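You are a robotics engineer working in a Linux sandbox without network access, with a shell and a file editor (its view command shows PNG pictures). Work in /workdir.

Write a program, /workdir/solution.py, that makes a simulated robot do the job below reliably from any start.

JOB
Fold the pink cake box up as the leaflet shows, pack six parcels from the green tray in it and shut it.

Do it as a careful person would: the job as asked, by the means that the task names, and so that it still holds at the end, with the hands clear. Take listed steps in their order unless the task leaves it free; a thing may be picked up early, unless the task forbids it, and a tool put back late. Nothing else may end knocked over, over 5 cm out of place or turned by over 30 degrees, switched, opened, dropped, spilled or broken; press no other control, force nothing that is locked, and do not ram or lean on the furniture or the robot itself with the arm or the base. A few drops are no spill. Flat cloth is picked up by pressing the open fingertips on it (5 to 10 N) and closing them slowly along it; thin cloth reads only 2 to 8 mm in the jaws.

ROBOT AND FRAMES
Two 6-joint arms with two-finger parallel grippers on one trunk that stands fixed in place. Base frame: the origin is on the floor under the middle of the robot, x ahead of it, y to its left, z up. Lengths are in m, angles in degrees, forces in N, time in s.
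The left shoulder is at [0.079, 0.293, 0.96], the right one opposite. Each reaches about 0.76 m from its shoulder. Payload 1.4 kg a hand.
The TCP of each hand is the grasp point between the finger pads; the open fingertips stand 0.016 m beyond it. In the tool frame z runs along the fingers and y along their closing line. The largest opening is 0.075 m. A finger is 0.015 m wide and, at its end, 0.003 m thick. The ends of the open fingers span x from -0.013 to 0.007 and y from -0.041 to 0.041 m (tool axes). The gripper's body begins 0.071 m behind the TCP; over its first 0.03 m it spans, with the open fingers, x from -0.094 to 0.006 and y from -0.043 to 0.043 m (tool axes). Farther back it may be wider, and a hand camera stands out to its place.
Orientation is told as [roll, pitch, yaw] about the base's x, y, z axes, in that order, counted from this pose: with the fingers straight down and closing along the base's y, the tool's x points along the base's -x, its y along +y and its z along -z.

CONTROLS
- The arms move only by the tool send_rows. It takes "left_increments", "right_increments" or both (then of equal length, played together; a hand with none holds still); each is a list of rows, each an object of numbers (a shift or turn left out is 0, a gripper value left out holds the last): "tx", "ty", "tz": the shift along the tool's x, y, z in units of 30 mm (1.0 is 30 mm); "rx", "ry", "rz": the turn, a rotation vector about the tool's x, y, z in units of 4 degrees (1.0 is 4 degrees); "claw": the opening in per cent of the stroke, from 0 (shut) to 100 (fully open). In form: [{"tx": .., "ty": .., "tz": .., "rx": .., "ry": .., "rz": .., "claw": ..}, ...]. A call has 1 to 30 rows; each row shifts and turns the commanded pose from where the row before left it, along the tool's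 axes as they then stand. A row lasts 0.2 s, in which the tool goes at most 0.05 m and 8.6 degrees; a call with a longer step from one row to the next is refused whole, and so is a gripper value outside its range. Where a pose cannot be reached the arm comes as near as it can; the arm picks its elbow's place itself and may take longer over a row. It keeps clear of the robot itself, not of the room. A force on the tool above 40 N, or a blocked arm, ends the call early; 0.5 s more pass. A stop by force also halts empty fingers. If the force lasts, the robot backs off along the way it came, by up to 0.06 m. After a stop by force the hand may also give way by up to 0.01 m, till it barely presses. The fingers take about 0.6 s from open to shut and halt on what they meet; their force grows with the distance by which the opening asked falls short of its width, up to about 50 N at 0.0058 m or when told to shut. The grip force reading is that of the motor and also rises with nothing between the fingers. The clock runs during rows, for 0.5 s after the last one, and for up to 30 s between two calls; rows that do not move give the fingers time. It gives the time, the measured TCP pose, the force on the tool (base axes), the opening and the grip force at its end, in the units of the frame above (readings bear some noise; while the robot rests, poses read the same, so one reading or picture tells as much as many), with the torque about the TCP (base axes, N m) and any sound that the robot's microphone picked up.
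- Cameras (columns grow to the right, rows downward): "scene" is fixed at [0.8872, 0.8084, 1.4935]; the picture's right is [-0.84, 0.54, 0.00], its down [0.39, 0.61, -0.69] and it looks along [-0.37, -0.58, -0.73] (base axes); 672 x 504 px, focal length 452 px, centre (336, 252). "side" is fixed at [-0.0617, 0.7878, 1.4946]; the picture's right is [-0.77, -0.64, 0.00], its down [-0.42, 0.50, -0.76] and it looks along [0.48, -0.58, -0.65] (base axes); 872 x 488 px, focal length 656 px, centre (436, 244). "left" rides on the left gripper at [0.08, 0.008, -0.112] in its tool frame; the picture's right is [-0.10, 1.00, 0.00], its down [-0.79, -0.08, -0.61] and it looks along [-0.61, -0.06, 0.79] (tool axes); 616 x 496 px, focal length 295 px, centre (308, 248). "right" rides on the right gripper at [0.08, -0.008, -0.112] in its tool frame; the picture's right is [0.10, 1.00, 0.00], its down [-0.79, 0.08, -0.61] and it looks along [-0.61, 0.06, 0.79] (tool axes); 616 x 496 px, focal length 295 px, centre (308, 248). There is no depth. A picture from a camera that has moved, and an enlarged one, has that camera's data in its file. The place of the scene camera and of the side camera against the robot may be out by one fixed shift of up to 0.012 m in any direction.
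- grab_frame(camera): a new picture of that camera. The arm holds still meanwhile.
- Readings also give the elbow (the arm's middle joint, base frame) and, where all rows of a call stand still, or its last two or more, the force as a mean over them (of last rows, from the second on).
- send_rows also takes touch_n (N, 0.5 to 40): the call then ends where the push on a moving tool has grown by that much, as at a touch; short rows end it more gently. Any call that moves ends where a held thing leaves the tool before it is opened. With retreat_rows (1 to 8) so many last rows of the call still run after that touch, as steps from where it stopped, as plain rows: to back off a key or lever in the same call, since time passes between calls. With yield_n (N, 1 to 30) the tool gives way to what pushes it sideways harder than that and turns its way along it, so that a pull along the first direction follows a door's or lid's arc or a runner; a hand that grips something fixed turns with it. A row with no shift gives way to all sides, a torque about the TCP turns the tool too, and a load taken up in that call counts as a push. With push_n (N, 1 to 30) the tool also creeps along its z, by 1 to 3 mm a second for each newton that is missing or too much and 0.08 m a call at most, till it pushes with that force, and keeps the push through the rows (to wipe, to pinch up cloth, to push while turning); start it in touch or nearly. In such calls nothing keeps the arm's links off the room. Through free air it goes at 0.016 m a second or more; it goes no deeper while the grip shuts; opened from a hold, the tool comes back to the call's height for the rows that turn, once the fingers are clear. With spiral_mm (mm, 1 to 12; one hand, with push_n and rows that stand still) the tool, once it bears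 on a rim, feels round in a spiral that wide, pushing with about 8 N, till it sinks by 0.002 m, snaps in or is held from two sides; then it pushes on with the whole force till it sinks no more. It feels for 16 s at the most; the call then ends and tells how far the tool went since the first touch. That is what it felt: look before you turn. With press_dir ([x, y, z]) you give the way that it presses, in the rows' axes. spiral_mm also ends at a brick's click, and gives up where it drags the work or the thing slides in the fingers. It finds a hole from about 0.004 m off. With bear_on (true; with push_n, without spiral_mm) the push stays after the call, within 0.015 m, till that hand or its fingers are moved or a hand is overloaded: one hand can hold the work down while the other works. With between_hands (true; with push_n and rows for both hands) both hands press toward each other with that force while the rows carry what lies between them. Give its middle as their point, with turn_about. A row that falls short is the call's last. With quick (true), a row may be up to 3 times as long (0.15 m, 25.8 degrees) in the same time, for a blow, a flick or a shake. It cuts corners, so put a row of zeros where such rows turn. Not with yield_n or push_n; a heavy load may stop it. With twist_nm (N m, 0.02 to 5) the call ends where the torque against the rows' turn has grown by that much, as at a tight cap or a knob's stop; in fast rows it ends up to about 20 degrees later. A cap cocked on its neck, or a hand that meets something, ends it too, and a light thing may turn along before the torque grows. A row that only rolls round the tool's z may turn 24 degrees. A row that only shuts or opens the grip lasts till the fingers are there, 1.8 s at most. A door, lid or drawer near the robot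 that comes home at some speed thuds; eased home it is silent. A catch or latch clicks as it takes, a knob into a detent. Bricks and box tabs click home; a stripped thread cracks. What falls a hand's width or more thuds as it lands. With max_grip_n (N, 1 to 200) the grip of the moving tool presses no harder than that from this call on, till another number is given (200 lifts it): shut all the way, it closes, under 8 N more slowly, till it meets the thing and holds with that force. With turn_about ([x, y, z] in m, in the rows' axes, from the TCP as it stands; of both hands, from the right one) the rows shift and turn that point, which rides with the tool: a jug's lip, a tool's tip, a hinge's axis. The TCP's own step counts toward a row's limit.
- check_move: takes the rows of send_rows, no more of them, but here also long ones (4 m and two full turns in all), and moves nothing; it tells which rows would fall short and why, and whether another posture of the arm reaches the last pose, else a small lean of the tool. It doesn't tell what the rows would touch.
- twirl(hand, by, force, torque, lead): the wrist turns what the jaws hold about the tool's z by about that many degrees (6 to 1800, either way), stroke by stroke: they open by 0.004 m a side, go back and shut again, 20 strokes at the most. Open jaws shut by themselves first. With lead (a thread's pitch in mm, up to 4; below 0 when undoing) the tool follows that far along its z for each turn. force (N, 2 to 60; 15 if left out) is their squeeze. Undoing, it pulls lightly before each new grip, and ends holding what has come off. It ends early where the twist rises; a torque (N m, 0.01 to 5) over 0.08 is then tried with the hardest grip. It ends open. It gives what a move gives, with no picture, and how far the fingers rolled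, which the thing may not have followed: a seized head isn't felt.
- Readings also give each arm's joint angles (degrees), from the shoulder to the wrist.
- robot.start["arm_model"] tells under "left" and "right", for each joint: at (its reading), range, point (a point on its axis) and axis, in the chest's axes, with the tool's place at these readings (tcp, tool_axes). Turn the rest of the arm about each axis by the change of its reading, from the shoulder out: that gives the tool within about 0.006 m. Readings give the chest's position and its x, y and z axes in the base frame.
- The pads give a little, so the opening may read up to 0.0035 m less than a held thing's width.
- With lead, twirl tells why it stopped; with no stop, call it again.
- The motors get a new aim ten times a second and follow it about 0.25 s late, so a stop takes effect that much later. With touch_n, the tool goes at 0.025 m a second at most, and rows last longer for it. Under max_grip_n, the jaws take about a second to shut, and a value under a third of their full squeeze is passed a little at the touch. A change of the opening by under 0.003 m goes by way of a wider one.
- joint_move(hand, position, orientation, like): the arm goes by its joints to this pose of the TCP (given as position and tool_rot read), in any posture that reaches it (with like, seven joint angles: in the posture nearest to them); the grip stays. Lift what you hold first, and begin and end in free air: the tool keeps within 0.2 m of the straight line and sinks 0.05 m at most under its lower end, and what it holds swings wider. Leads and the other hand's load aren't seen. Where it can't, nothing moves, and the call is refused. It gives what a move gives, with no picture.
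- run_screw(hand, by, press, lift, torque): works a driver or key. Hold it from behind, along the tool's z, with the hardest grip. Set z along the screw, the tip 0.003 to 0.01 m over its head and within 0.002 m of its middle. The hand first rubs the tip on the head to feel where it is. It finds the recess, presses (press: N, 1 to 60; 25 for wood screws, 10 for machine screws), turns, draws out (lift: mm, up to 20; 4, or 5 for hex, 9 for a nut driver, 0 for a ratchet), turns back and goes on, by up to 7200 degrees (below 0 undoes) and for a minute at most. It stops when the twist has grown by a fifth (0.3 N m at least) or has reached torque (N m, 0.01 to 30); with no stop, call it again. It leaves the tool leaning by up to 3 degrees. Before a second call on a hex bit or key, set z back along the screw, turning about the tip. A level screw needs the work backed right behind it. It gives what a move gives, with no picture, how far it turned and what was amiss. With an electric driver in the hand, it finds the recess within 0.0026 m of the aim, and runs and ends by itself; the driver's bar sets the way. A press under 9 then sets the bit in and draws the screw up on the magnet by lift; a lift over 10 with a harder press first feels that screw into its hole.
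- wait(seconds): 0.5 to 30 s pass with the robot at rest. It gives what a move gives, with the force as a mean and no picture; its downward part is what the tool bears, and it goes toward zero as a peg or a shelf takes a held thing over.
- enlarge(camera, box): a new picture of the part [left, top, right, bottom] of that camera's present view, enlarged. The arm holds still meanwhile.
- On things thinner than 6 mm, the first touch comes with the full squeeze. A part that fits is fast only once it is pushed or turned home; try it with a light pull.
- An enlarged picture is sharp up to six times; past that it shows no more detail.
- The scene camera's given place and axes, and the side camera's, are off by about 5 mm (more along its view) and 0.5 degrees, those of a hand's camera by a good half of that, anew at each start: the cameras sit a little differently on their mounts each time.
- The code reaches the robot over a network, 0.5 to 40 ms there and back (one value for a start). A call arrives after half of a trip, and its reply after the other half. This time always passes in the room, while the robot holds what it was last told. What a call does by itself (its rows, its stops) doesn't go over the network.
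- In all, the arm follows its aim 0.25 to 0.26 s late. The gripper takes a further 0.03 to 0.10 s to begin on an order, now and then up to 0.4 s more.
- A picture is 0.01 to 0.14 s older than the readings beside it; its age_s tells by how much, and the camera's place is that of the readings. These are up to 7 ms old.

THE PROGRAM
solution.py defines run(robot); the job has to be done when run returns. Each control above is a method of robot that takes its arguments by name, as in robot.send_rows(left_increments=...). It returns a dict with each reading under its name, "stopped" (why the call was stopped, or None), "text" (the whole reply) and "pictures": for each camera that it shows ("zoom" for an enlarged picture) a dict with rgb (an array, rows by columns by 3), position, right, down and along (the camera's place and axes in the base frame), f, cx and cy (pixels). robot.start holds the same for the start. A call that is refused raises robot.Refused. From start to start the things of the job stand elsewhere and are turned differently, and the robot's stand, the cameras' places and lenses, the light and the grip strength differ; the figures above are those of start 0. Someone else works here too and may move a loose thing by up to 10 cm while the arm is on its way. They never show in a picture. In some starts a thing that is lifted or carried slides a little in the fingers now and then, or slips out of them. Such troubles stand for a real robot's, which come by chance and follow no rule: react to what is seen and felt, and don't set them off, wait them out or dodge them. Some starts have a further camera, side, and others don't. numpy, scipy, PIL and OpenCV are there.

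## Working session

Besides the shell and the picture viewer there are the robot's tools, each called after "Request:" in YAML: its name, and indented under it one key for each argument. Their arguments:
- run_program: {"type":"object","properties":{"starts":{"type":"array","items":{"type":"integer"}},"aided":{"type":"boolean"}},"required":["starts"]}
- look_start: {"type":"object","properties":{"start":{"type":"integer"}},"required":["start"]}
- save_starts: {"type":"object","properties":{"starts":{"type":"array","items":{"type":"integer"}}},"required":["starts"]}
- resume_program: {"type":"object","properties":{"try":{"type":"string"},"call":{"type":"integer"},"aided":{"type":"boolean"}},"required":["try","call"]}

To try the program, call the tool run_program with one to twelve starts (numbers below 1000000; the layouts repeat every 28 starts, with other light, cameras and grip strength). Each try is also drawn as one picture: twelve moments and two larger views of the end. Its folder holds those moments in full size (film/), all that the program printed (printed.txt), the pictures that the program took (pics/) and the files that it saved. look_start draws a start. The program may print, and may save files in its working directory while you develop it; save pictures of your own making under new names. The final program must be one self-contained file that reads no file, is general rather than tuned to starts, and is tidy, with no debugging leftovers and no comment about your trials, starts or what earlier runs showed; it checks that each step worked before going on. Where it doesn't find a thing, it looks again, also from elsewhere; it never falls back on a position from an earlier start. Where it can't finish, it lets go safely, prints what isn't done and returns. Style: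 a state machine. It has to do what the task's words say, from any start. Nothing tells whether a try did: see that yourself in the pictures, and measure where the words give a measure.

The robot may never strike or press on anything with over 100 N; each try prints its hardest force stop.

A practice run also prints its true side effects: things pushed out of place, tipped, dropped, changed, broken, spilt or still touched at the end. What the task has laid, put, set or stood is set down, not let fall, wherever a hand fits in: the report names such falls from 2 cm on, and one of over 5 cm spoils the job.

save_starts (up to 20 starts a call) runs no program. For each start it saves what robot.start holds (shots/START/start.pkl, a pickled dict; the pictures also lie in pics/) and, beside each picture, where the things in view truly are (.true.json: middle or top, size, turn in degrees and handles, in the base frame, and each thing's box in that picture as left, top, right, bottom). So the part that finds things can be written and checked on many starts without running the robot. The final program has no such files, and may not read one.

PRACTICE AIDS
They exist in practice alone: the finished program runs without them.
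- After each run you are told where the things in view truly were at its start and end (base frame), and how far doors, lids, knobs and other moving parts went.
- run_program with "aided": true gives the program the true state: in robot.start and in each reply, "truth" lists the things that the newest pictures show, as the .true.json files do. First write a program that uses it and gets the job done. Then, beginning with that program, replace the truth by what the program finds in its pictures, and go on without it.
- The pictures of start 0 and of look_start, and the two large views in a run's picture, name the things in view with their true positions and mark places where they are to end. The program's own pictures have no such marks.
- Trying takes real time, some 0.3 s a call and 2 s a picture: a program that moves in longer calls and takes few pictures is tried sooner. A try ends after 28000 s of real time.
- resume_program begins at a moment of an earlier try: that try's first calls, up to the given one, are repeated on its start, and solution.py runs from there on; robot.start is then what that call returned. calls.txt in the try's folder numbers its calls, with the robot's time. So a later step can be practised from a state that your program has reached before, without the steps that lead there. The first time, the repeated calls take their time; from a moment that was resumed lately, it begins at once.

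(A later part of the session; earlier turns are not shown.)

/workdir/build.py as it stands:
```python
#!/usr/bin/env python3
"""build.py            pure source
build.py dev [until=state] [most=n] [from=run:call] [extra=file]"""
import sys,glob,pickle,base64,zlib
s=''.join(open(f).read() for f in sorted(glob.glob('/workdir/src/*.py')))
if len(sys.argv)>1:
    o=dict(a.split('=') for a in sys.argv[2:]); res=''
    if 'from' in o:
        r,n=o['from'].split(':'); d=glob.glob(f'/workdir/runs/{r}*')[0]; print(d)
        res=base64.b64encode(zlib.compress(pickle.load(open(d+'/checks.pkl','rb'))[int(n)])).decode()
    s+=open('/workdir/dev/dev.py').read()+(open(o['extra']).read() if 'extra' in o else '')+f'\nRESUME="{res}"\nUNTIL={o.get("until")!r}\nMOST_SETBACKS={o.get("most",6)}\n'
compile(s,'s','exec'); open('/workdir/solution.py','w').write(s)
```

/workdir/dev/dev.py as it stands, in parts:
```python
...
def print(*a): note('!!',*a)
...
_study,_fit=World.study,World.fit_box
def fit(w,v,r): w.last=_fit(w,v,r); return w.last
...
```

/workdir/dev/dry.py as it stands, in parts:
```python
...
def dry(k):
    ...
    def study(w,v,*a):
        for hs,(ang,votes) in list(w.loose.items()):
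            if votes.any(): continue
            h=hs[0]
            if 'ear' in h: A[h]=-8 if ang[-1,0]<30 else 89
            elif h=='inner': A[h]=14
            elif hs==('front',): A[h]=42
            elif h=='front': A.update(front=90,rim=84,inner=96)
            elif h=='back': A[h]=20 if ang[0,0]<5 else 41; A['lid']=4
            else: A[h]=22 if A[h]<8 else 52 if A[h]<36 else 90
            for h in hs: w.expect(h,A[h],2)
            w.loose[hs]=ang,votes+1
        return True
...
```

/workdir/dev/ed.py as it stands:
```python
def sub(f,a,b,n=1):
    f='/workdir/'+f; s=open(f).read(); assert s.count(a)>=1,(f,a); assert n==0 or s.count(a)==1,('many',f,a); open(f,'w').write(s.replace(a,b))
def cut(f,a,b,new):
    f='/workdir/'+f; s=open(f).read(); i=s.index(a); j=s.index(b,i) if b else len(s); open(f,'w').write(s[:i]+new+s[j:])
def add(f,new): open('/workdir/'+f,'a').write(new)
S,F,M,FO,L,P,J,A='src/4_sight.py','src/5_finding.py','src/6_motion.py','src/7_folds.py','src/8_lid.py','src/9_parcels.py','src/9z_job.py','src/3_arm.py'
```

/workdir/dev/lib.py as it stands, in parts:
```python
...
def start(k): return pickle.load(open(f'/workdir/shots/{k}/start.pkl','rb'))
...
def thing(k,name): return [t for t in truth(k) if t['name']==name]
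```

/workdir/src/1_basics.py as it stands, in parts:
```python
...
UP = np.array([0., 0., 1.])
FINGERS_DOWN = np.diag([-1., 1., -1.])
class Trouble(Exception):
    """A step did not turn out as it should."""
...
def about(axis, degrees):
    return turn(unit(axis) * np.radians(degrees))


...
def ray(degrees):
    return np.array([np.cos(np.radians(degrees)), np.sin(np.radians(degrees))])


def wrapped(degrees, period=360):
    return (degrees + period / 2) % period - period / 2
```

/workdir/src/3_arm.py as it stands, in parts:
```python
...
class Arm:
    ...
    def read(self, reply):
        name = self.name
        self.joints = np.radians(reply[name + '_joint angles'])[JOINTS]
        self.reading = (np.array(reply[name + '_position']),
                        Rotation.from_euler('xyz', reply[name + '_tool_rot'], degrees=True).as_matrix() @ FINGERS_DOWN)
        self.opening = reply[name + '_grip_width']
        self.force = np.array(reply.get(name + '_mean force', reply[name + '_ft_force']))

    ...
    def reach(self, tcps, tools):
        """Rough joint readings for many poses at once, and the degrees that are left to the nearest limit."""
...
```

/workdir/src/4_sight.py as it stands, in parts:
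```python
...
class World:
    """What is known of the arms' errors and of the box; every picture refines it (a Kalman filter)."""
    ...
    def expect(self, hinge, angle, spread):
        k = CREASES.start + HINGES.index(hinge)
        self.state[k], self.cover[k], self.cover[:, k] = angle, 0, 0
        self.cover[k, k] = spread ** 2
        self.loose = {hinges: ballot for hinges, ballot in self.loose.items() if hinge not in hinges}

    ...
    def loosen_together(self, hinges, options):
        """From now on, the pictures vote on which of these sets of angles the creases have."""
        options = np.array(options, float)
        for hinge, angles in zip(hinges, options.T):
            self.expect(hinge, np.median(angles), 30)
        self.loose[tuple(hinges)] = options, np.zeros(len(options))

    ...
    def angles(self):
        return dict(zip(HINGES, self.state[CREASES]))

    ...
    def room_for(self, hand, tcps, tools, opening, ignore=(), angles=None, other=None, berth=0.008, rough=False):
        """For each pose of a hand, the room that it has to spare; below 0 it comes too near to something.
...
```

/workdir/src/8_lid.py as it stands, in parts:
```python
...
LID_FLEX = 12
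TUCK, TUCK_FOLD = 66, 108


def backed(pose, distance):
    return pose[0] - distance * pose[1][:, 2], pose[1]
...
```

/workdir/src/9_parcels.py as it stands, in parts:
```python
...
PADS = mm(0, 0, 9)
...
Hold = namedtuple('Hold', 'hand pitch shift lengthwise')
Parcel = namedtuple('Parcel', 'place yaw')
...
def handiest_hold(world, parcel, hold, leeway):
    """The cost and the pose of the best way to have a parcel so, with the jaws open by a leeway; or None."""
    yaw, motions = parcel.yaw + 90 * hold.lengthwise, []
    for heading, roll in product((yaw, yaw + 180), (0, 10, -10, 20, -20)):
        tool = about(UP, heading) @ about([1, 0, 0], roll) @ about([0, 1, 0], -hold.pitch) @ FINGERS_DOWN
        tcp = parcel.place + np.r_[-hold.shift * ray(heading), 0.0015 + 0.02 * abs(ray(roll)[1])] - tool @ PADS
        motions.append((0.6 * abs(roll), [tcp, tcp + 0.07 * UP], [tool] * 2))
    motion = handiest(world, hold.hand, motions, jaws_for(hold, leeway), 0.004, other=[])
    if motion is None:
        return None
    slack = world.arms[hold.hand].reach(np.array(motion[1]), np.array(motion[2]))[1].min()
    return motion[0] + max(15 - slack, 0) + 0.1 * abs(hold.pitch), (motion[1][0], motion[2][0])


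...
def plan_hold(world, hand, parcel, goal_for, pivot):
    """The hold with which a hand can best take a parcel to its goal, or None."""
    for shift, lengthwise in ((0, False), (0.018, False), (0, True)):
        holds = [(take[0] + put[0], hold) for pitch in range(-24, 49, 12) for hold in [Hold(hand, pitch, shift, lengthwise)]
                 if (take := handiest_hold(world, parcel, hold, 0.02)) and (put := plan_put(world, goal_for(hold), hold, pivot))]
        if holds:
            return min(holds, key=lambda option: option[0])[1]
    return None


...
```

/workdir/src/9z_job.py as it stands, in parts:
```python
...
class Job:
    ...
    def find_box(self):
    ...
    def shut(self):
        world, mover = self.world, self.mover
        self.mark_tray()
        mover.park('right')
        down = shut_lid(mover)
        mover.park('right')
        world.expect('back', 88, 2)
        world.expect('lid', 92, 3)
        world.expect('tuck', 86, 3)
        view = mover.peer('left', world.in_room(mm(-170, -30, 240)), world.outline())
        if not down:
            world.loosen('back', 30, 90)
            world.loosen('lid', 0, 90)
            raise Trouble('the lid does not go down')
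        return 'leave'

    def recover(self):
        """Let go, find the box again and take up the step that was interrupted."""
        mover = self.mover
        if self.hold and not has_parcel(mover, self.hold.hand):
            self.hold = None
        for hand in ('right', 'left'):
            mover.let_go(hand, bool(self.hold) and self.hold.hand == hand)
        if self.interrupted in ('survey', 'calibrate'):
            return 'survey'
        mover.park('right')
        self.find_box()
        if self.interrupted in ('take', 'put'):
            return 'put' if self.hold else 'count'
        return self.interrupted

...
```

```bash
cd /workdir && cat > /tmp/t.py <<'EOF'
exec(open('/workdir/dev/lib.py').read())
for k in range(28):
    P=thing(k,'parcel')
    if not P: continue
    d=sorted((int(1e3*np.hypot(t['centre'][0]-.079,t['centre'][1]+.293)),int(wrapped(t['yaw']-np.degrees(np.arctan2(t['centre'][1]+.293,t['centre'][0]-.079)),180))) for t in P)
    print(k,len(P),d[-2:],end=' | ')
k=23; P=thing(k,'parcel'); w=World(start(k)); w.box_lie=(.45,.25,-14)
print()
for t in P:
    p=Parcel(np.array(t['centre']),t['yaw']); print(p, np.hypot(p.place[0]-.079,p.place[1]+.293))
    for sh,lw in((0,False),(.018,False),(0,True)):
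        print('  ',sh,lw,[(pi,round(h[0])) for pi in range(-24,73,12) if (h:=handiest_hold(w,p,Hold('right',pi,sh,lw),.02))])
EOF
timeout 300 python3 /tmp/t.py
```

```text
0 6 [(461, -71), (496, -65)] | 1 6 [(419, 14), (448, 27)] | 2 6 [(407, 58), (460, 53)] | 3 6 [(433, -81), (435, 79)] | 4 6 [(457, 86), (468, -74)] | 5 6 [(512, -29), (560, -44)] | 6 6 [(328, -14), (361, -33)] | 7 6 [(473, 62), (527, 46)] | 8 6 [(539, 78), (569, 62)] | 9 6 [(509, -13), (530, -16)] | 10 6 [(479, 30), (518, 29)] | 11 6 [(416, -12), (437, -17)] | 12 6 [(458, -66), (500, -61)] | 13 6 [(549, 12), (565, 11)] | 14 6 [(473, -84), (478, 77)] | 15 6 [(419, -89), (436, -70)] | 16 6 [(436, 23), (475, 36)] | 17 6 [(442, 44), (495, 42)] | 18 6 [(395, -87), (407, 72)] | 19 6 [(482, 36), (527, 34)] | 20 6 [(421, 30), (468, 42)] | 21 6 [(463, 73), (502, 55)] | 22 6 [(470, 18), (494, 18)] | 23 6 [(642, 76), (665, 73)] | 24 6 [(457, 30), (497, 29)] | 25 6 [(369, -32), (422, -49)] | 26 6 [(481, -37), (528, -39)] | 27 6 [(459, -2), (470, 15)] | 
Parcel(place=array([ 0.62, -0.14,  0.73]), yaw=-82.0) 0.5659655466545646
   0 False [(-24, 14), (-12, 13), (0, 12), (12, 13), (24, 14), (36, 16)]
   0.018 False [(-24, 14), (-12, 13), (0, 12), (12, 13), (24, 14), (36, 16)]
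   0 True [(24, 12), (36, 4)]
Parcel(place=array([ 0.7 , -0.04,  0.73]), yaw=-85.0) 0.6659038969701259
   0 False []
   0.018 False []
   0 True []
Parcel(place=array([ 0.62, -0.05,  0.73]), yaw=-89.0) 0.5921562293854553
   0 False [(-24, 15), (-12, 17), (0, 19), (24, 14), (36, 16)]
   0.018 False [(-24, 17), (-12, 18), (0, 21), (12, 19), (24, 14), (36, 16)]
   0 True [(36, 4)]
Parcel(place=array([ 0.54, -0.06,  0.73]), yaw=-84.0) 0.5196999134115764
   0 False [(-24, 2), (-12, 1), (0, 12), (12, 7), (24, 8), (36, 4)]
   0.018 False [(-24, 2), (-12, 3), (0, 6), (12, 7), (24, 2), (36, 4)]
   0 True [(12, 8), (24, 2), (36, 4)]
Parcel(place=array([ 0.55, -0.15,  0.73]), yaw=-91.0) 0.489652938314476
   0 False [(-24, 2), (-12, 1), (0, 6), (12, 1), (24, 2), (36, 4)]
   0.018 False [(-24, 2), (-12, 1), (0, 6), (12, 1), (24, 2), (36, 4)]
   0 True [(12, 1), (24, 2), (36, 4)]
Parcel(place=array([ 0.7 , -0.14,  0.73]), yaw=-90.0) 0.6427223350716855
   0 False []
   0.018 False []
   0 True []
```

```bash
cd /workdir && sed -n 1,62p src/3_arm.py; cat > /tmp/t.py <<'EOF'
exec(open('/workdir/dev/lib.py').read())
k=23; P=thing(k,'parcel'); w=World(start(k)); w.box_lie=(.45,.25,-14); arm=w.arms['right']
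for t in P[1::4]:
    p=Parcel(np.array(t['centre']),t['yaw']); print(p.place*1e3,p.yaw)
    for pitch in range(24,85,6):
        out=[]
        for dy in (0,10,20):
            heading=p.yaw+90+dy; tool=about(UP,heading)@about([0,1,0],-pitch)@FINGERS_DOWN; tcp=p.place+[0,0,.0015]-tool@PADS
            j,s=arm.reach(tcp,tool); out.append((int(s),np.degrees(j).round().astype(int).tolist() if dy==0 else '',round(1e3*w.room_for('right',tcp[None],tool[None],.075,other=[])[0],1)))
        print(pitch,out)
print(np.degrees(arm.limits).round().T)
EOF
timeout 300 python3 /tmp/t.py
```

```text
# ---------------------------------------------------------------- the arms
FINGERTIP = 0.016
STROKE = 0.075
TRUNK = 0.15
LINK = 0.045
JOINTS = [0, 1, 3, 4, 5, 6]
# The errors of an arm: a small turn and shift ahead of each joint, each joint's sag per N m,
# and the turn and shift of the camera on its mount.
ARM_ERRORS = 48
SAG, MOUNT = slice(36, 42), slice(42, 48)
USUAL_SAG = np.radians([0, 0.03, 0.05, 0.5, 0.6, 0])
MOTOR_GIVE = np.radians([0.17, 0.17, 0.14, 3.0, 3.0, 4.5])


def finger_points(side, opening):
    """Corners of a finger in the tool's frame."""
    profile = mm((6, 16, 3), (-7, 16, 3), (6, -14, 8), (-33, -14, 7), (6, -53, 24), (-65, -40, 14),
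                 (-94, -48, 22), (-94, -66, 22), (6, -66, 24))
    return np.array([(x, side * (opening / 2 + y), z) for x, z, thick in profile for y in (0, thick)])


def block_points(low, high):
    return mm(*[(x, y, z) for x in (low[0], high[0]) for y in (low[1], high[1]) for z in (low[2], high[2])])


PALM = block_points((-96, -45, -85), (7, 45, -63))
WRIST = block_points((-92, -30, -190), (-14, 30, -85))
STALK = block_points((-20, -20, -134), (100, 20, -98))


def _outline_points(sections, spacing):
    """Points round a body that is given by its cross-sections: z, least and most x, least and most y."""
    sections, points = np.array(sections, float), []
    for z in np.linspace(sections[0, 0], sections[-1, 0], int(np.ptp(sections[:, 0]) / spacing) + 2):
        x0, x1, y0, y1 = (np.interp(z, sections[:, 0], column) for column in sections.T[1:])
        xs, ys = (np.linspace(a, b, int((b - a) / spacing) + 2) for a, b in ((x0, x1), (y0, y1)))
        points += [(x, y, z) for x in xs for y in ys if x in (x0, x1) or y in (y0, y1) or z == sections[-1, 0]]
    return np.array(points) / 1000


FINGER_SKIN = _outline_points([(-66, -94, 6, 0, 24), (-48, -94, 6, 0, 20), (-40, -65, 6, 0, 17), (-26, -45, 6, 0, 12),
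                               (-6, -26, 6, 0, 7), (16, -7, 6, 0, 3)], 9)
BODY_SKIN = np.vstack([_outline_points([(-100, -96, 7, -55, 55), (-64, -96, 7, -55, 55)], 12),
                       _outline_points([(-225, -90, 0, -40, 40), (-100, -90, -5, -35, 35)], 18),
                       _outline_points([(-134, 0, 100, -22, 22), (-96, 0, 100, -22, 22)], 12)])


def hand_skin(opening):
    """Points all over the hand, and the gap that each should keep from other things."""
    finger = FINGER_SKIN + [0, opening / 2, 0]
    points = np.vstack([finger, finger * [1, -1, 1], BODY_SKIN])
    return points, np.clip(0.12 * (FINGERTIP - points[:, 2]) - 0.001, -0.003, 0.01)


def camera_pose(picture):
    return np.array(picture['position']), nearest_rotation(np.column_stack([picture[k] for k in ('right', 'down', 'along')]))


class Arm:
    """Kinematics of one arm, as its motors read it and as it truly stands."""
[697. -45. 733.] -85.0
24 [(-8, [23, 88, 14, 55, 97, 16], np.float64(3.7)), (-8, '', np.float64(3.7)), (-8, '', np.float64(3.7))]
30 [(-8, [23, 89, 14, 49, 99, 16], np.float64(3.4)), (-8, '', np.float64(3.4)), (-8, '', np.float64(3.4))]
36 [(-8, [24, 90, 14, 42, 101, 15], np.float64(3.3)), (-8, '', np.float64(3.3)), (-8, '', np.float64(3.3))]
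42 [(-8, [24, 91, 14, 35, 103, 14], np.float64(3.3)), (-8, '', np.float64(3.3)), (-8, '', np.float64(3.3))]
48 [(-8, [25, 93, 14, 27, 104, 13], np.float64(-2.6)), (6, '', np.float64(-2.6)), (7, '', np.float64(-2.6))]
54 [(21, [25, 80, 43, 4, 106, 12], np.float64(-17.7)), (25, '', np.float64(-17.7)), (26, '', np.float64(-17.7))]
60 [(32, [26, 77, 54, -10, 108, 11], np.float64(-32.6)), (36, '', np.float64(-32.6)), (36, '', np.float64(-32.6))]
66 [(39, [26, 77, 62, -23, 109, 9], np.float64(-47.1)), (42, '', np.float64(-47.1)), (42, '', np.float64(-47.1))]
72 [(40, [27, 78, 66, -34, 110, 7], np.float64(-61.2)), (41, '', np.float64(-61.2)), (41, '', np.float64(-61.2))]
78 [(38, [27, 80, 68, -45, 111, 5], np.float64(-74.5)), (39, '', np.float64(-74.5)), (39, '', np.float64(-74.5))]
84 [(33, [27, 83, 68, -55, 112, 2], np.float64(-87.0)), (30, '', np.float64(-87.0)), (30, '', np.float64(-87.0))]
[ 703. -139.  733.] -90.0
24 [(-8, [15, 88, 14, 55, 96, 14], np.float64(3.7)), (-8, '', np.float64(3.7)), (-8, '', np.float64(3.7))]
30 [(-8, [15, 89, 14, 48, 98, 13], np.float64(3.4)), (-8, '', np.float64(3.4)), (-8, '', np.float64(3.4))]
36 [(-8, [16, 90, 14, 42, 99, 13], np.float64(3.3)), (-8, '', np.float64(3.3)), (-8, '', np.float64(3.3))]
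42 [(4, [16, 85, 27, 28, 101, 12], np.float64(3.3)), (10, '', np.float64(3.3)), (10, '', np.float64(3.3))]
48 [(26, [17, 76, 49, 9, 102, 11], np.float64(-2.6)), (29, '', np.float64(-2.6)), (29, '', np.float64(-2.6))]
54 [(38, [17, 72, 60, -6, 104, 10], np.float64(-17.7)), (40, '', np.float64(-17.7)), (40, '', np.float64(-17.7))]
60 [(46, [17, 71, 68, -18, 105, 9], np.float64(-32.6)), (47, '', np.float64(-32.6)), (47, '', np.float64(-32.6))]
66 [(46, [18, 71, 74, -30, 106, 7], np.float64(-47.1)), (47, '', np.float64(-47.1)), (47, '', np.float64(-47.1))]
72 [(45, [18, 73, 77, -41, 107, 6], np.float64(-61.2)), (44, '', np.float64(-61.2)), (44, '', np.float64(-61.2))]
78 [(35, [19, 76, 79, -52, 108, 4], np.float64(-74.5)), (33, '', np.float64(-74.5)), (34, '', np.float64(-74.5))]
84 [(26, [19, 79, 79, -62, 109, 2], np.float64(-87.0)), (24, '', np.float64(-87.0)), (24, '', np.float64(-87.0))]
[[-148.  -88.    2.  -88.    2. -118.]
 [ 173.  118.  175.   88.  178.  118.]]
```

```bash
cd /workdir && cat > /tmp/e.py <<'EOF'
exec(open('/workdir/dev/ed.py').read())
sub(P,"((0, False), (0.018, False), (0, True)):","((0, False), (0.018, False), (0, True), (0.008, True)):")
sub(P,"for pitch in range(-24, 49, 12) for hold","for pitch in (-24, -12, 0, 12, 24, 36, 42, 46) for hold")
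EOF
python3 /tmp/e.py; ./build.py >/dev/null; timeout 500 python3 dev/dry.py 23 13
```

```text
23: [550 255  36] [437 256  36] [450 250 -14] r24 l0 r24 l0 r24 l0 r24 l0 r46L l0 Trying to pack the parcels: no parcel can be taken r24 l0 | done t=891 calls 479 pics 102 cpu 22
13: [500 185  33] [387 202  33] [400 220  -8] r12 l0 r24 l0 r12 l0 r24 l0 r12 l0 r24 l0 | done t=861 calls 472 pics 100 cpu 23
```

```bash
cd /workdir && cat > /tmp/t.py <<'EOF'
exec(open('/workdir/dev/lib.py').read())
k=23; P=thing(k,'parcel'); w=World(start(k)); w.box_lie=(.45,.25,-14); arm=w.arms['right']
t=P[1]; p=Parcel(np.array(t['centre']),t['yaw'])
for pitch in (42,46,47):
  for shift in (0,.008,.012):
    out=[]
    for roll in (0,10,-10,20,-20):
        heading=p.yaw+90; tool=about(UP,heading)@about([1,0,0],roll)@about([0,1,0],-pitch)@FINGERS_DOWN; tcp=p.place+np.r_[-shift*ray(heading),0.0015+0.02*abs(ray(roll)[1])]-tool@PADS
        j,s=arm.reach(np.array([tcp,tcp+.07*UP]),np.array([tool]*2)); out.append((s.round().astype(int).tolist(),round(float(1e3*w.room_for('right',tcp[None],tool[None],.075,other=[])[0]))))
    print(pitch,shift,out)
EOF
timeout 300 python3 /tmp/t.py
```

```text
42 0 [([-8, -8], 3), ([-8, -8], 0), ([-8, -8], 0), ([-8, -8], -3), ([-8, -8], -3)]
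42 0.008 [([-8, -8], 3), ([-8, -8], 0), ([-8, -8], 0), ([10, 6], -3), ([-8, -8], -3)]
42 0.012 [([-8, -8], 3), ([-2, -8], 0), ([-8, -8], 0), ([15, 12], -3), ([-8, -8], -3)]
46 0 [([-8, -8], 3), ([3, -3], 0), ([-8, -8], 0), ([16, 15], -3), ([-8, -8], -3)]
46 0.008 [([-8, -8], 3), ([15, 12], 0), ([-8, -8], 0), ([23, 22], -3), ([-8, -8], -3)]
46 0.012 [([5, 0], 3), ([19, 16], 0), ([-8, -8], 0), ([26, 25], -3), ([-8, -8], -3)]
47 0 [([-8, -8], 0), ([9, 6], 0), ([-8, -8], 0), ([19, 18], -3), ([-8, -8], -3)]
47 0.008 [([4, 0], 0), ([18, 16], 0), ([-8, -8], 0), ([26, 25], -3), ([-8, -8], -3)]
47 0.012 [([10, 8], 0), ([21, 20], 0), ([-8, -8], 0), ([28, 28], -3), ([-8, -8], -3)]
```

```bash
cd /workdir && cat > /tmp/e.py <<'EOF'
exec(open('/workdir/dev/ed.py').read())
sub(P,"(0, True), (0.008, True)):","(0, True), (0.011, True)):")
sub(P,"product((yaw, yaw + 180), (0, 10, -10, 20, -20))","product((yaw, yaw + 180), (0, 5, -5) if hold.lengthwise else (0, 10, -10, 20, -20))")
cut(J,"        world.expect('back', 88, 2)\n","    def recover",'''        world.expect('tuck', 86, 3)
        world.loosen_together(('back', 'lid'), LID_SHAPES)
        self.find_box()
        if not down or world.angles['back'] + world.angles['lid'] < 176:
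            raise Trouble('the lid does not stay down')
        return 'leave'

''')
sub(L,"TUCK, TUCK_FOLD = 66, 108\n","""TUCK, TUCK_FOLD = 66, 108
# The angles of the back wall and the lid: sprung open, ajar and shut.
LID_SHAPES = list(product(range(38, 79, 8), range(6, 63, 8))) + [(86, lid) for lid in range(62, 98, 3)]
""")
EOF
python3 /tmp/e.py; ./build.py >/dev/null; sed -i "s/            elif h=='back': A/            elif h=='back' and ang[0,0]>30: A.update(back=88,lid=94)\n            elif h=='back': A/" dev/dry.py; timeout 500 python3 dev/dry.py 23 13; cat dev/dev.py; cat build.py
```

```text
23: [550 255  36] [437 256  36] [450 250 -14] r24 l0 r24 l0 r46sL l0 r24 l0 r24 l0 r46L l0 | done t=879 calls 473 pics 100 cpu 22
13: [500 185  33] [387 202  33] [400 220  -8] r12 l0 r24 l0 r12 l0 r24 l0 r12 l0 r24 l0 | done t=869 calls 473 pics 100 cpu 25

# ======== dev only
import pickle, base64, zlib, sys, time, traceback
np.set_printoptions(suppress=True,linewidth=200,precision=2)
LOG=[]; _print=print; SPY=[]
def note(*a): LOG.append('%d '%(SPY[0].n if SPY else 0)+' '.join(map(str,a)))
def print(*a): note('!!',*a)
SHORT={'near':'left side','far':'right side','near wing':'left lid wing','far wing':'right lid wing','rim':'wall top','inner':'inner wall','front':'front wall','back':'back wall','near front ear':'left front ear','far front ear':'right front ear','near back ear':'left back ear','far back ear':'right back ear','lid':'box lid','tuck':'lid flap'}
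def true_angles(truth): return {k:t['now'] for k,v in SHORT.items() for t in truth or [] if t['name'].endswith(v) and 'now' in t}
def true_box(truth): return next(([*t['centre'][:2],t['yaw']] for t in truth or [] if t['name']=='pink cake box'),None)
def ab(k): return ''.join(x[0] for x in k.split()) if ' ' in k else k[:3]
class Spy:
    def __init__(s,robot,n=0): s._r=robot; s.n=n; s.start=robot.start; s.Refused=robot.Refused; s.log=[]; s.truth=None; s.world=None; s.time=0
    def __getattr__(s,k):
        f=getattr(s._r,k)
        def g(**a):
            where=[]; fr=sys._getframe(1)
            while fr:
                if fr.f_code.co_name=='step': break
                where.append((fr.f_code.co_name,fr.f_lineno)); fr=fr.f_back
            try: r=f(**a)
            except s.Refused as e: note('REFUSED',k,str(e)[:150]); raise
            s.n+=1; s.time=r.get('time',s.time)
            s.log.append(dict(n=s.n,call=k,where=where,args={x:(len(y) if isinstance(y,list) and x.endswith('ments') else y) for x,y in a.items()},reply={x:y for x,y in r.items() if x not in('pictures','text')},state=s.world.state.copy(),aims={h:j.copy() for h,j in s.mover.aims.items()}))
            if r.get('truth'): s.truth=r['truth']
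            tag='<'.join(x for x,_ in where if x not in('call','play','follow','run'))[:40]
            if r.get('stopped'): note('STOP',tag,r['stopped'][:70])
            if r.get('heard'): note('heard',r['heard'],tag)
            if 'out of reach' in r['text']: note('OUT OF REACH',tag)
            return r
        return g
LOOKS=[]; CHECKS={}
_study,_fit=World.study,World.fit_box
def fit(w,v,r): w.last=_fit(w,v,r); return w.last
def study(w,v,*a):
    spy=SPY[0]; lie=w.box_lie
    LOOKS.append(dict(n=spy.n,cam=v.arm.name if v.arm else 'scene',state=w.state.copy(),cover=w.cover.astype('f4'),loose=dict(w.loose),args=a))
    ok=_study(w,v,*a); T=true_angles(spy.truth); B=true_box(spy.truth); LOOKS[-1].update(ok=ok,fit=w.last)
    fr=sys._getframe(1)
    while fr.f_code.co_name in('glance','look','confirm','begin'): fr=fr.f_back
    note('  see',LOOKS[-1]['cam'][0],fr.f_code.co_name,'%.2f/%d'%w.last,'' if ok else 'BAD','d',((w.box_lie-lie)*[1e3,1e3,1]).round().astype(int),
         *(['e',((w.box_lie-B)*[1e3,1e3,1]).round().astype(int)] if B else []),
         *['%s=%.0f%s'%(ab(k),w.angles[k],'(%.0f)'%T[k] if k in T else '') for k in HINGES if k in sum(w.loose,()) or k in T and abs(T[k]-w.angles[k])>6])
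    return ok
World.study,World.fit_box=study,fit
JOB=('state','interrupted','setbacks','working_x','tray','hold','rolled','waiting','packed')
def plain(r): return {k:v for k,v in r.items() if k not in('pictures','truth')}
def checkpoint(job):
    m,w=job.mover,job.world; st=plain(m.robot.start); st['pictures']={c:{k:(v if k!='rgb' else v.shape) for k,v in p.items()} for c,p in m.robot.start['pictures'].items()}
    j={k:v for k,v in vars(job).items() if k not in('world','mover')}; j['hold']=job.hold and tuple(job.hold); j['waiting']=[tuple(p) for p in job.waiting]
    CHECKS[m.robot.n]=pickle.dumps(dict(n=m.robot.n,start=st,state=w.state,cover=w.cover,blocks=w.blocks,loose=w.loose,aims=m.aims,trims=m.trims,pins=m.pins,cmd={h:a.command for h,a in w.arms.items()},reply=plain(m.reply),job=j))
def restore(robot,d):
    spy=Spy(robot,d['n']); spy.start=d['start']
    for p in spy.start['pictures'].values(): p['rgb']=np.zeros(p['rgb'],'u1')
    job=Job(spy); w,m=job.world,job.mover; vars(job).update(d['job']); job.hold=job.hold and Hold(*job.hold); job.waiting=[Parcel(*p) for p in job.waiting]
    w.state[:]=d['state']; w.cover,w.blocks=d['cover'],d['blocks']; w.loose={h:b for h,b in d['loose'].items() if not isinstance(h,str)}; m.aims,m.trims,m.reply,m.pins=d['aims'],d['trims'],d['reply'],d['pins']
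    for h,a in w.arms.items(): a.read(d['reply']); a.command=d['cmd'][h]
    return job
def dump(spy):
    pickle.dump(CHECKS,open('checks.pkl','wb')); pickle.dump((plain(spy.start),{c:{k:v for k,v in p.items() if k!='rgb'} for c,p in spy.start['pictures'].items()},spy.log,LOOKS),open('log.pkl','wb'))
    open('log.txt','w').write('\n'.join(LOG)+'\n')
def run(robot):
    job=restore(robot,pickle.loads(zlib.decompress(base64.b64decode(RESUME)))) if RESUME else Job(Spy(robot))
    spy=job.mover.robot; SPY[:]=[spy]; spy.world,spy.mover=job.world,job.mover
    try:
        while job.state not in('done',UNTIL) and sum(job.setbacks.values())<MOST_SETBACKS:
            checkpoint(job); note('STATE',job.state,'t=%.0f'%spy.time,(job.world.box_lie*[1e3,1e3,1]).round().astype(int),' '.join('%s=%.0f'%(ab(k),v) for k,v in true_angles(spy.truth).items() if abs(v)>2))
            job.step()
    except Exception: note('CRASH','\n'.join(l[:150] for l in traceback.format_exc().split('\n')[-9:] if '^^' not in l))
    finally: note('END',job.state,'t=%.0f'%spy.time); dump(spy); _print(LOG[-1][:100],dict(job.setbacks))
#!/usr/bin/env python3
"""build.py            pure source
build.py dev [until=state] [most=n] [from=run:call] [extra=file]"""
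import sys,glob,pickle,base64,zlib
s=''.join(open(f).read() for f in sorted(glob.glob('/workdir/src/*.py')))
if len(sys.argv)>1:
    o=dict(a.split('=') for a in sys.argv[2:]); res=''
    if 'from' in o:
        r,n=o['from'].split(':'); d=glob.glob(f'/workdir/runs/{r}*')[0]; print(d)
        res=base64.b64encode(zlib.compress(pickle.load(open(d+'/checks.pkl','rb'))[int(n)])).decode()
    s+=open('/workdir/dev/dev.py').read()+(open(o['extra']).read() if 'extra' in o else '')+f'\nRESUME="{res}"\nUNTIL={o.get("until")!r}\nMOST_SETBACKS={o.get("most",6)}\n'
compile(s,'s','exec'); open('/workdir/solution.py','w').write(s)
```

```bash
cd /workdir && cat > /tmp/e.py <<'EOF'
exec(open('/workdir/dev/ed.py').read())
D='dev/dev.py'
sub(D,"def fit(w,v,r): w.last=_fit(w,v,r); return w.last","def fit(w,v,r): w.fits.append(_fit(w,v,r)); w.last=max(w.fits); return w.fits[-1]")
sub(D,"spy=SPY[0]; lie=w.box_lie\n","spy=SPY[0]; lie=w.box_lie; w.fits=[]\n")
sub(D,"'%.2f/%d'%w.last,","','.join('%.2f'%f[0] for f in w.fits)+'/%d'%w.last[1],")
sub(D,"pins=m.pins,cmd","pins=m.pins,clicks=m.clicks,cmd")
sub(D,"d['reply'],d['pins']","d['reply'],d['pins']; m.clicks=d.get('clicks',0)")
sub('dev/revision.py',"def fit(w,v,r): w.last=_fit(w,v,r); return w.last","def fit(w,v,r): x=_fit(w,v,r); w.last=max(x,getattr(w,'last',x)); return x")
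EOF
python3 /tmp/e.py; timeout 250 python3 dev/revision.py 070_start5 300 700 2 | cut -c1-130 | awk '{print}' | tail -42; ./build.py dev most=7
```

```text
302 l slide_box 0.66/188 > 0.97/144 d [1 2 1] e [-7  0  1] 0.0s
310 l turn_ear 0.81/108 > 0.92/88 d [-2 -1  0] e [-5 -3  0] nfe=-11(-10) 0.2s
325 r pin 0.76/350 > 0.91/311 d [-3 -1  0] e [-9 -3  1] 0.0s
338 l turn_ear 0.84/166 > 0.95/154 d [1 0 0] e [-6 -1  1] ffe=90(89) 0.1s
345 l turn_ear 0.84/196 > 0.93/149 d [-2  2  1] e [-6  0  1] fbe=-11(-11) 0.1s
360 r pin 0.60/136 > 0.85/114 d [ 2 -1  0] e [-4 -2  0] 0.0s
373 l turn_ear 0.67/310 > 0.91/282 d [ 0 -1  0] e [-7  0  0] nbe=89(89) 0.2s
384 l look_acros 0.71/256 > 0.88/190 d [1 0 0] e [-9 -1  0] inn=17(6) 0.1s
388 l pin 0.52/205 > 0.83/148 d [-1  1  0] e [-9  0  0] inn=17(6) 0.1s
402 r lift_front 0.59/263 > 0.84/166 d [1 3 0] e [-6  0  0] fro=43(41) inn=17(9) 0.2s
406 l pin 0.60/182 > 0.93/127 d [0 3 0] e [-8 -1  0] fro=42(41) 0.1s
420 l roll_front 0.38/125 > 0.94/123 d [ 2 -2  0] e [-6 -2  0] rim=86(64) 0.0s
451 l slide_box 0.64/168 > 0.92/142 d [1 0 1] e [-7  0  1] 0.0s
462 l nip 0.87/82 > 0.93/85 d [-1  1  0] e [-7 -1  1] 0.0s
471 s look_acros 0.69/278 > 0.84/217 d [ 1 -1  0] e [-7  0  0] 0.0s
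483 l look_acros 0.97/122 > 0.98/123 d [-2  0  1] e [-7  1  1] nw=35(33) 0.1s
487 l nip 0.62/146 > 0.87/124 d [-2  0  0] e [-8  0  0] nw=34(33) 0.1s
499 s look_acros 0.61/230 > 0.78/153 d [ 0 -1  0] e [-7  0  1] 0.0s
514 l look_acros 0.97/115 > 1.00/115 d [0 0 1] e [-7  2  0] nw=90(90) 0.1s
518 l nip 0.85/81 > 0.90/83 d [1 0 0] e [-6  1  0] 0.0s
528 s look_acros 0.55/279 > 0.77/208 d [ 0 -1  0] e [-7  0  0] 0.0s
540 l look_acros 0.89/117 > 0.99/87 d [ 2 -2  1] e [-5 -2  1] fw=33(32) 0.1s
544 l nip 0.90/88 > 0.94/89 d [1 3 0] e [-6  2  0] fw=32(32) 0.1s
555 s look_acros 0.47/267 > 0.70/167 d [ 0 -1  0] e [-7  1  0] 0.0s
567 l look_acros 0.55/293 > 0.88/252 d [1 0 0] e [-5 -1  0] tuc=15(9) 0.1s
571 l nip 0.66/98 > 0.89/90 d [-1 -1  0] e [-7  0  0] tuc=4(9) 0.1s
583 s look_acros 0.48/221 > 0.81/139 d [0 0 0] e [-7  0  0] 0.0s
597 l look_acros 0.77/146 > 0.88/107 d [1 0 0] e [-7  1  1] tuc=31(32) 0.1s
601 l nip 0.79/107 > 0.97/97 d [ 0 -1  0] e [-8  0  1] tuc=31(32) 0.1s
613 s look_acros 0.32/219 > 0.43/138 d [0 1 0] e [-6 -2  0] 0.0s
620 l lift_lid 0.58/284 > 0.84/244 d [-3 -2  0] e [-7 -2  1] 0.1s
631 s lift_lid 0.58/162 > 0.65/112 d [0 0 0] e [-7  2  1] bac=13(-0) 0.0s
672 l put_parcel 0.22/158 > 0.40/110 d [0 0 0] e [-6  8  0] bac=57(42) 0.1s
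677 l find_box 0.16/170 > 0.47/188 d [ -1 -10   0] e [-7 -2  0] bac=57(42) 0.2s
684 l put_parcel 0.27/162 > 0.38/114 d [0 0 0] e [-4  7  0] bac=56(42) 0.1s
687 l find_box 0.14/168 > 0.52/188 d [-4 -8  0] e [-7 -2  0] bac=56(42) 0.2s
694 l put_parcel 0.28/163 > 0.37/113 d [0 0 0] e [-3  6  0] bac=56(42) 0.1s
697 l find_box 0.18/170 > 0.50/186 d [-3 -7  1] e [-7 -1  0] bac=56(42) 0.2s
```

Request:
run_program:
  starts: [1,2,3,6,7,8,9,12,13,23,24,26]
  aided: true

```text
start 1: the program ran to its end; ended at 636 s after 342 calls; force stops 2, the hardest at 40 N; side effects: none; picture: runs/071_start1/film.png
truly, at the start (base frame, m): pink cake box middle [0.459, 0.176, 0.721], turned -11.0 degrees; parcel middle [0.403, -0.224, 0.733], turned -142.0 degrees; pink cake box inside top [0.46, 0.177, 0.723], turned -11.0 degrees; parcel middle [0.36, -0.158, 0.733], turned -151.0 degrees; parcel middle [0.524, -0.238, 0.733], turned -145.0 degrees; parcel middle [0.439, -0.107, 0.733], turned -144.0 degrees; parcel middle [0.445, -0.289, 0.733], turned -150.0 degrees; parcel middle [0.481, -0.172, 0.733], turned -149.0 degrees; pink cake box left front ear middle [0.321, 0.089, 0.721], turned to -0.0 degrees (shut 90.0, open 0.0); pink cake box wall top middle [0.432, 0.039, 0.721], turned to -0.0 degrees (shut 90.0, open 0.0); pink cake box inner wall middle [0.427, 0.012, 0.721], turned to -0.0 degrees (shut 90.0, open 0.0); pink cake box front wall middle [0.437, 0.066, 0.721], turned to -0.0 degrees (shut 90.0, open 0.0); green tray middle [0.442, -0.198, 0.726], turned -147.0 degrees; pink cake box left side middle [0.343, 0.199, 0.721], turned to 0.0 degrees (shut 90.0, open 0.0); pink cake box right front ear middle [0.554, 0.042, 0.721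], turned to -0.0 degrees (shut 90.0, open 0.0); pink cake box left back ear middle [0.365, 0.308, 0.721], turned to 0.0 degrees (shut 90.0, open 0.0)
truly, at the end (base frame, m): pink cake box middle [0.525, 0.258, 0.722], turned -65.0 degrees; parcel middle [0.403, -0.224, 0.733], turned -142.0 degrees; pink cake box inside top [0.526, 0.259, 0.723], turned -65.0 degrees; parcel middle [0.36, -0.158, 0.733], turned -151.0 degrees; parcel middle [0.524, -0.238, 0.733], turned -145.0 degrees; parcel middle [0.439, -0.107, 0.733], turned -144.0 degrees; parcel middle [0.445, -0.289, 0.733], turned -150.0 degrees; parcel middle [0.481, -0.172, 0.733], turned -149.0 degrees; pink cake box left front ear middle [0.42, 0.283, 0.748], turned to 88.7 degrees (shut 90.0, open 0.0); pink cake box left side middle [0.484, 0.345, 0.746], turned to 85.4 degrees (shut 90.0, open 0.0); pink cake box front wall middle [0.424, 0.211, 0.722], turned to 0.9 degrees (shut 90.0, open 0.0); pink cake box wall top middle [0.399, 0.199, 0.723], turned to 0.9 degrees (shut 90.0, open 0.0); pink cake box inner wall middle [0.374, 0.187, 0.724], turned to 0.3 degrees (shut 90.0, open 0.0); pink cake box right front ear middle [0.461, 0.131, 0.746], turned to 13.8 degrees (shut 90.0, open 0.0); pink cake box left back ear middle [0.571, 0.356, 0.748], turned to 88.6 degrees (shut 90.0, open 0.0); pink cake box right side middle [0.565, 0.172, 0.746], turned to 89.1 degrees (shut 90.0, open 0.0)
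truly, parts that move: pink cake box left front ear turns from 90 (shut) to 0 (open) degrees: -0 at the start, -23.3 to 156 on the way, 88.7 at the end; pink cake box wall top turns from 90 (shut) to 0 (open) degrees: -0 at the start, -0.3 to 0.9 on the way, 0.9 at the end; pink cake box inner wall turns from 90 (shut) to 0 (open) degrees: -0 at the start, -0.1 to 0.4 on the way, 0.3 at the end; pink cake box front wall turns from 90 (shut) to 0 (open) degrees: -0 at the start, -0.4 to 4.8 on the way, 0.9 at the end; pink cake box left side turns from 90 (shut) to 0 (open) degrees: 0 at the start, 0 to 146.3 on the way, 85.4 at the end; pink cake box right front ear turns from 90 (shut) to 0 (open) degrees: -0 at the start, -73 to 47.6 on the way, 13.8 at the end; pink cake box left back ear turns from 90 (shut) to 0 (open) degrees: 0 at the start, -23.6 to 156 on the way, 88.6 at the end; pink cake box right side turns from 90 (shut) to 0 (open) degrees: 0 at the start, 0 to 161.2 on the way, 89.1 at the end
342 END give_up t=636 {'ears': 7}

start 2: the program ran to its end; ended at 1555 s after 943 calls; force stops 1, the hardest at 40 N; side effects: none; picture: runs/071_start2/film.png
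truly, at the start (base frame, m): pink cake box middle [0.454, 0.184, 0.721], turned -11.0 degrees; parcel middle [0.332, -0.168, 0.733], turned -112.0 degrees; pink cake box inside top [0.454, 0.185, 0.723], turned -11.0 degrees; parcel middle [0.435, -0.103, 0.733], turned -110.0 degrees; parcel middle [0.406, -0.193, 0.733], turned -103.0 degrees; parcel middle [0.479, -0.217, 0.733], turned -111.0 degrees; parcel middle [0.509, -0.128, 0.733], turned -106.0 degrees; parcel middle [0.361, -0.079, 0.733], turned -105.0 degrees; pink cake box left front ear middle [0.315, 0.096, 0.721], turned to -0.0 degrees (shut 90.0, open 0.0); pink cake box left side middle [0.337, 0.207, 0.721], turned to 0.0 degrees (shut 90.0, open 0.0); pink cake box front wall middle [0.432, 0.074, 0.721], turned to -0.0 degrees (shut 90.0, open 0.0); pink cake box wall top middle [0.427, 0.047, 0.721], turned to -0.0 degrees (shut 90.0, open 0.0); pink cake box inner wall middle [0.422, 0.02, 0.721], turned to -0.0 degrees (shut 90.0, open 0.0); green tray middle [0.42, -0.148, 0.726], turned -108.0 degrees; pink cake box left back ear middle [0.358, 0.315, 0.721], turned to 0.0 degrees (shut 90.0, open 0.0); pink cake box right front ear middle [0.549, 0.05, 0.721], turned to -0.0 degrees (shut 90.0, open 0.0)
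truly, at the end (base frame, m): pink cake box middle [0.376, 0.054, 0.721], turned -8.0 degrees; parcel middle [0.432, 0.088, 0.732], turned -98.0 degrees; pink cake box inside top [0.376, 0.055, 0.723], turned -8.0 degrees; parcel middle [0.33, 0.1, 0.732], turned -98.0 degrees; parcel middle [0.381, 0.095, 0.732], turned -99.0 degrees; parcel middle [0.422, 0.016, 0.732], turned -98.0 degrees; parcel middle [0.319, 0.032, 0.732], turned -99.0 degrees; parcel middle [0.371, 0.025, 0.732], turned -99.0 degrees; pink cake box left back ear middle [0.321, 0.146, 0.746], turned to 89.4 degrees (shut 90.0, open 0.0); pink cake box back wall middle [0.388, 0.14, 0.746], turned to 87.6 degrees (shut 90.0, open 0.0); green tray middle [0.418, -0.161, 0.726], turned -106.0 degrees; pink cake box right back ear middle [0.454, 0.127, 0.746], turned to 89.4 degrees (shut 90.0, open 0.0); pink cake box left lid wing middle [0.289, 0.071, 0.748], turned to 94.8 degrees (shut 90.0, open 0.0); pink cake box left side middle [0.282, 0.067, 0.746], turned to 89.8 degrees (shut 90.0, open 0.0); pink cake box lid middle [0.377, 0.06, 0.767], turned to 94.6 degrees (shut 90.0, open 0.0); pink cake box wall top middle [0.364, -0.029, 0.771], turned to 88.6 degrees (shut 90.0, open 0.0)
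truly, parts that move: pink cake box left front ear turns from 90 (shut) to 0 (open) degrees: -0 at the start, -40 to 156.2 on the way, 89.6 at the end; pink cake box left side turns from 90 (shut) to 0 (open) degrees: 0 at the start, 0 to 151.2 on the way, 89.8 at the end; pink cake box front wall turns from 90 (shut) to 0 (open) degrees: -0 at the start, -2.3 to 90.5 on the way, 89.4 at the end; pink cake box wall top turns from 90 (shut) to 0 (open) degrees: -0 at the start, -0.3 to 98.5 on the way, 88.6 at the end; pink cake box inner wall turns from 90 (shut) to 0 (open) degrees: -0 at the start, -0.1 to 109.5 on the way, 90.5 at the end; pink cake box left back ear turns from 90 (shut) to 0 (open) degrees: 0 at the start, -40.5 to 155.8 on the way, 89.4 at the end; pink cake box right front ear turns from 90 (shut) to 0 (open) degrees: -0 at the start, -29.1 to 155.6 on the way, 89.6 at the end; pink cake box back wall turns from 90 (shut) to 0 (open) degrees: -0 at the start, -0.3 to 90.5 on the way, 87.6 at the end
943 END done t=1555 {'near_side': 1, 'far_side': 1}

start 3: the program ran to its end; ended at 1671 s after 1004 calls; force stops 7, the hardest at 51 N; side effects: cb tray tipped; cb tray on the floor; cb tray was pushed out of place; cb tray was dropped, not set down; picture: runs/071_start3/film.png
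truly, at the start (base frame, m): pink cake box middle [0.398, 0.195, 0.721], turned 12.0 degrees; parcel middle [0.353, -0.242, 0.733], turned 111.0 degrees; pink cake box inside top [0.397, 0.197, 0.723], turned 12.0 degrees; parcel middle [0.501, -0.192, 0.733], turned 112.0 degrees; parcel middle [0.471, -0.103, 0.733], turned 105.0 degrees; parcel middle [0.427, -0.217, 0.733], turned 107.0 degrees; parcel middle [0.323, -0.153, 0.733], turned 106.0 degrees; parcel middle [0.397, -0.128, 0.733], turned 114.0 degrees; pink cake box left front ear middle [0.304, 0.06, 0.721], turned to -0.0 degrees (shut 90.0, open 0.0); green tray middle [0.412, -0.172, 0.726], turned 109.0 degrees; pink cake box left side middle [0.281, 0.17, 0.721], turned to 0.0 degrees (shut 90.0, open 0.0); pink cake box front wall middle [0.421, 0.086, 0.721], turned to -0.0 degrees (shut 90.0, open 0.0); pink cake box wall top middle [0.426, 0.059, 0.721], turned to -0.0 degrees (shut 90.0, open 0.0); pink cake box inner wall middle [0.432, 0.032, 0.721], turned to -0.0 degrees (shut 90.0, open 0.0); pink cake box left back ear middle [0.258, 0.279, 0.721], turned to 0.0 degrees (shut 90.0, open 0.0); pink cake box back wall middle [0.374, 0.304, 0.721], turned to -0.0 degrees (shut 90.0, open 0.0)
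truly, at the end (base frame, m): pink cake box middle [0.433, -0.301, 0.721], turned 16.0 degrees; parcel middle [0.48, -0.254, 0.732], turned 108.0 degrees; pink cake box inside top [0.433, -0.299, 0.723], turned 16.0 degrees; parcel middle [0.368, -0.287, 0.732], turned 99.0 degrees; parcel middle [0.42, -0.253, 0.732], turned 101.0 degrees; parcel middle [0.439, -0.324, 0.732], turned 106.0 degrees; parcel middle [0.496, -0.318, 0.732], turned 108.0 degrees; parcel middle [0.39, -0.352, 0.732], turned 107.0 degrees; pink cake box lid middle [0.401, -0.186, 0.835], turned to 52.7 degrees (shut 90.0, open 0.0); pink cake box lid flap middle [0.406, -0.204, 0.93], turned to 42.0 degrees (shut 90.0, open 0.0); pink cake box left lid wing middle [0.318, -0.23, 0.837], turned to 84.8 degrees (shut 90.0, open 0.0); pink cake box right lid wing middle [0.494, -0.179, 0.837], turned to 84.8 degrees (shut 90.0, open 0.0); pink cake box left front ear middle [0.393, -0.399, 0.747], turned to 89.6 degrees (shut 90.0, open 0.0); pink cake box left side middle [0.342, -0.327, 0.746], turned to 89.0 degrees (shut 90.0, open 0.0); pink cake box back wall middle [0.404, -0.2, 0.737], turned to 40.4 degrees (shut 90.0, open 0.0); pink cake box wall top middle [0.456, -0.381, 0.771], turned to 86.4 degrees (shut 90.0, open 0.0)
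truly, parts that move: pink cake box left front ear turns from 90 (shut) to 0 (open) degrees: -0 at the start, -35.8 to 156 on the way, 89.6 at the end; pink cake box left side turns from 90 (shut) to 0 (open) degrees: 0 at the start, 0 to 150.4 on the way, 89 at the end; pink cake box front wall turns from 90 (shut) to 0 (open) degrees: -0 at the start, -1.2 to 90.5 on the way, 89.4 at the end; pink cake box wall top turns from 90 (shut) to 0 (open) degrees: -0 at the start, -0.3 to 98.5 on the way, 86.4 at the end; pink cake box inner wall turns from 90 (shut) to 0 (open) degrees: -0 at the start, -0.1 to 109 on the way, 92.8 at the end; pink cake box left back ear turns from 90 (shut) to 0 (open) degrees: 0 at the start, -36.3 to 154.8 on the way, 88.5 at the end; pink cake box back wall turns from 90 (shut) to 0 (open) degrees: -0 at the start, -1.4 to 90.5 on the way, 40.4 at the end; pink cake box right front ear turns from 90 (shut) to 0 (open) degrees: -0 at the start, -25.6 to 155.7 on the way, 89.6 at the end
1004 END recover t=1671 {'far_side': 1, 'shut': 6}

start 6: the program ran to its end; ended at 1054 s after 615 calls; force stops 1, the hardest at 40 N; side effects: none; picture: runs/071_start6/film.png
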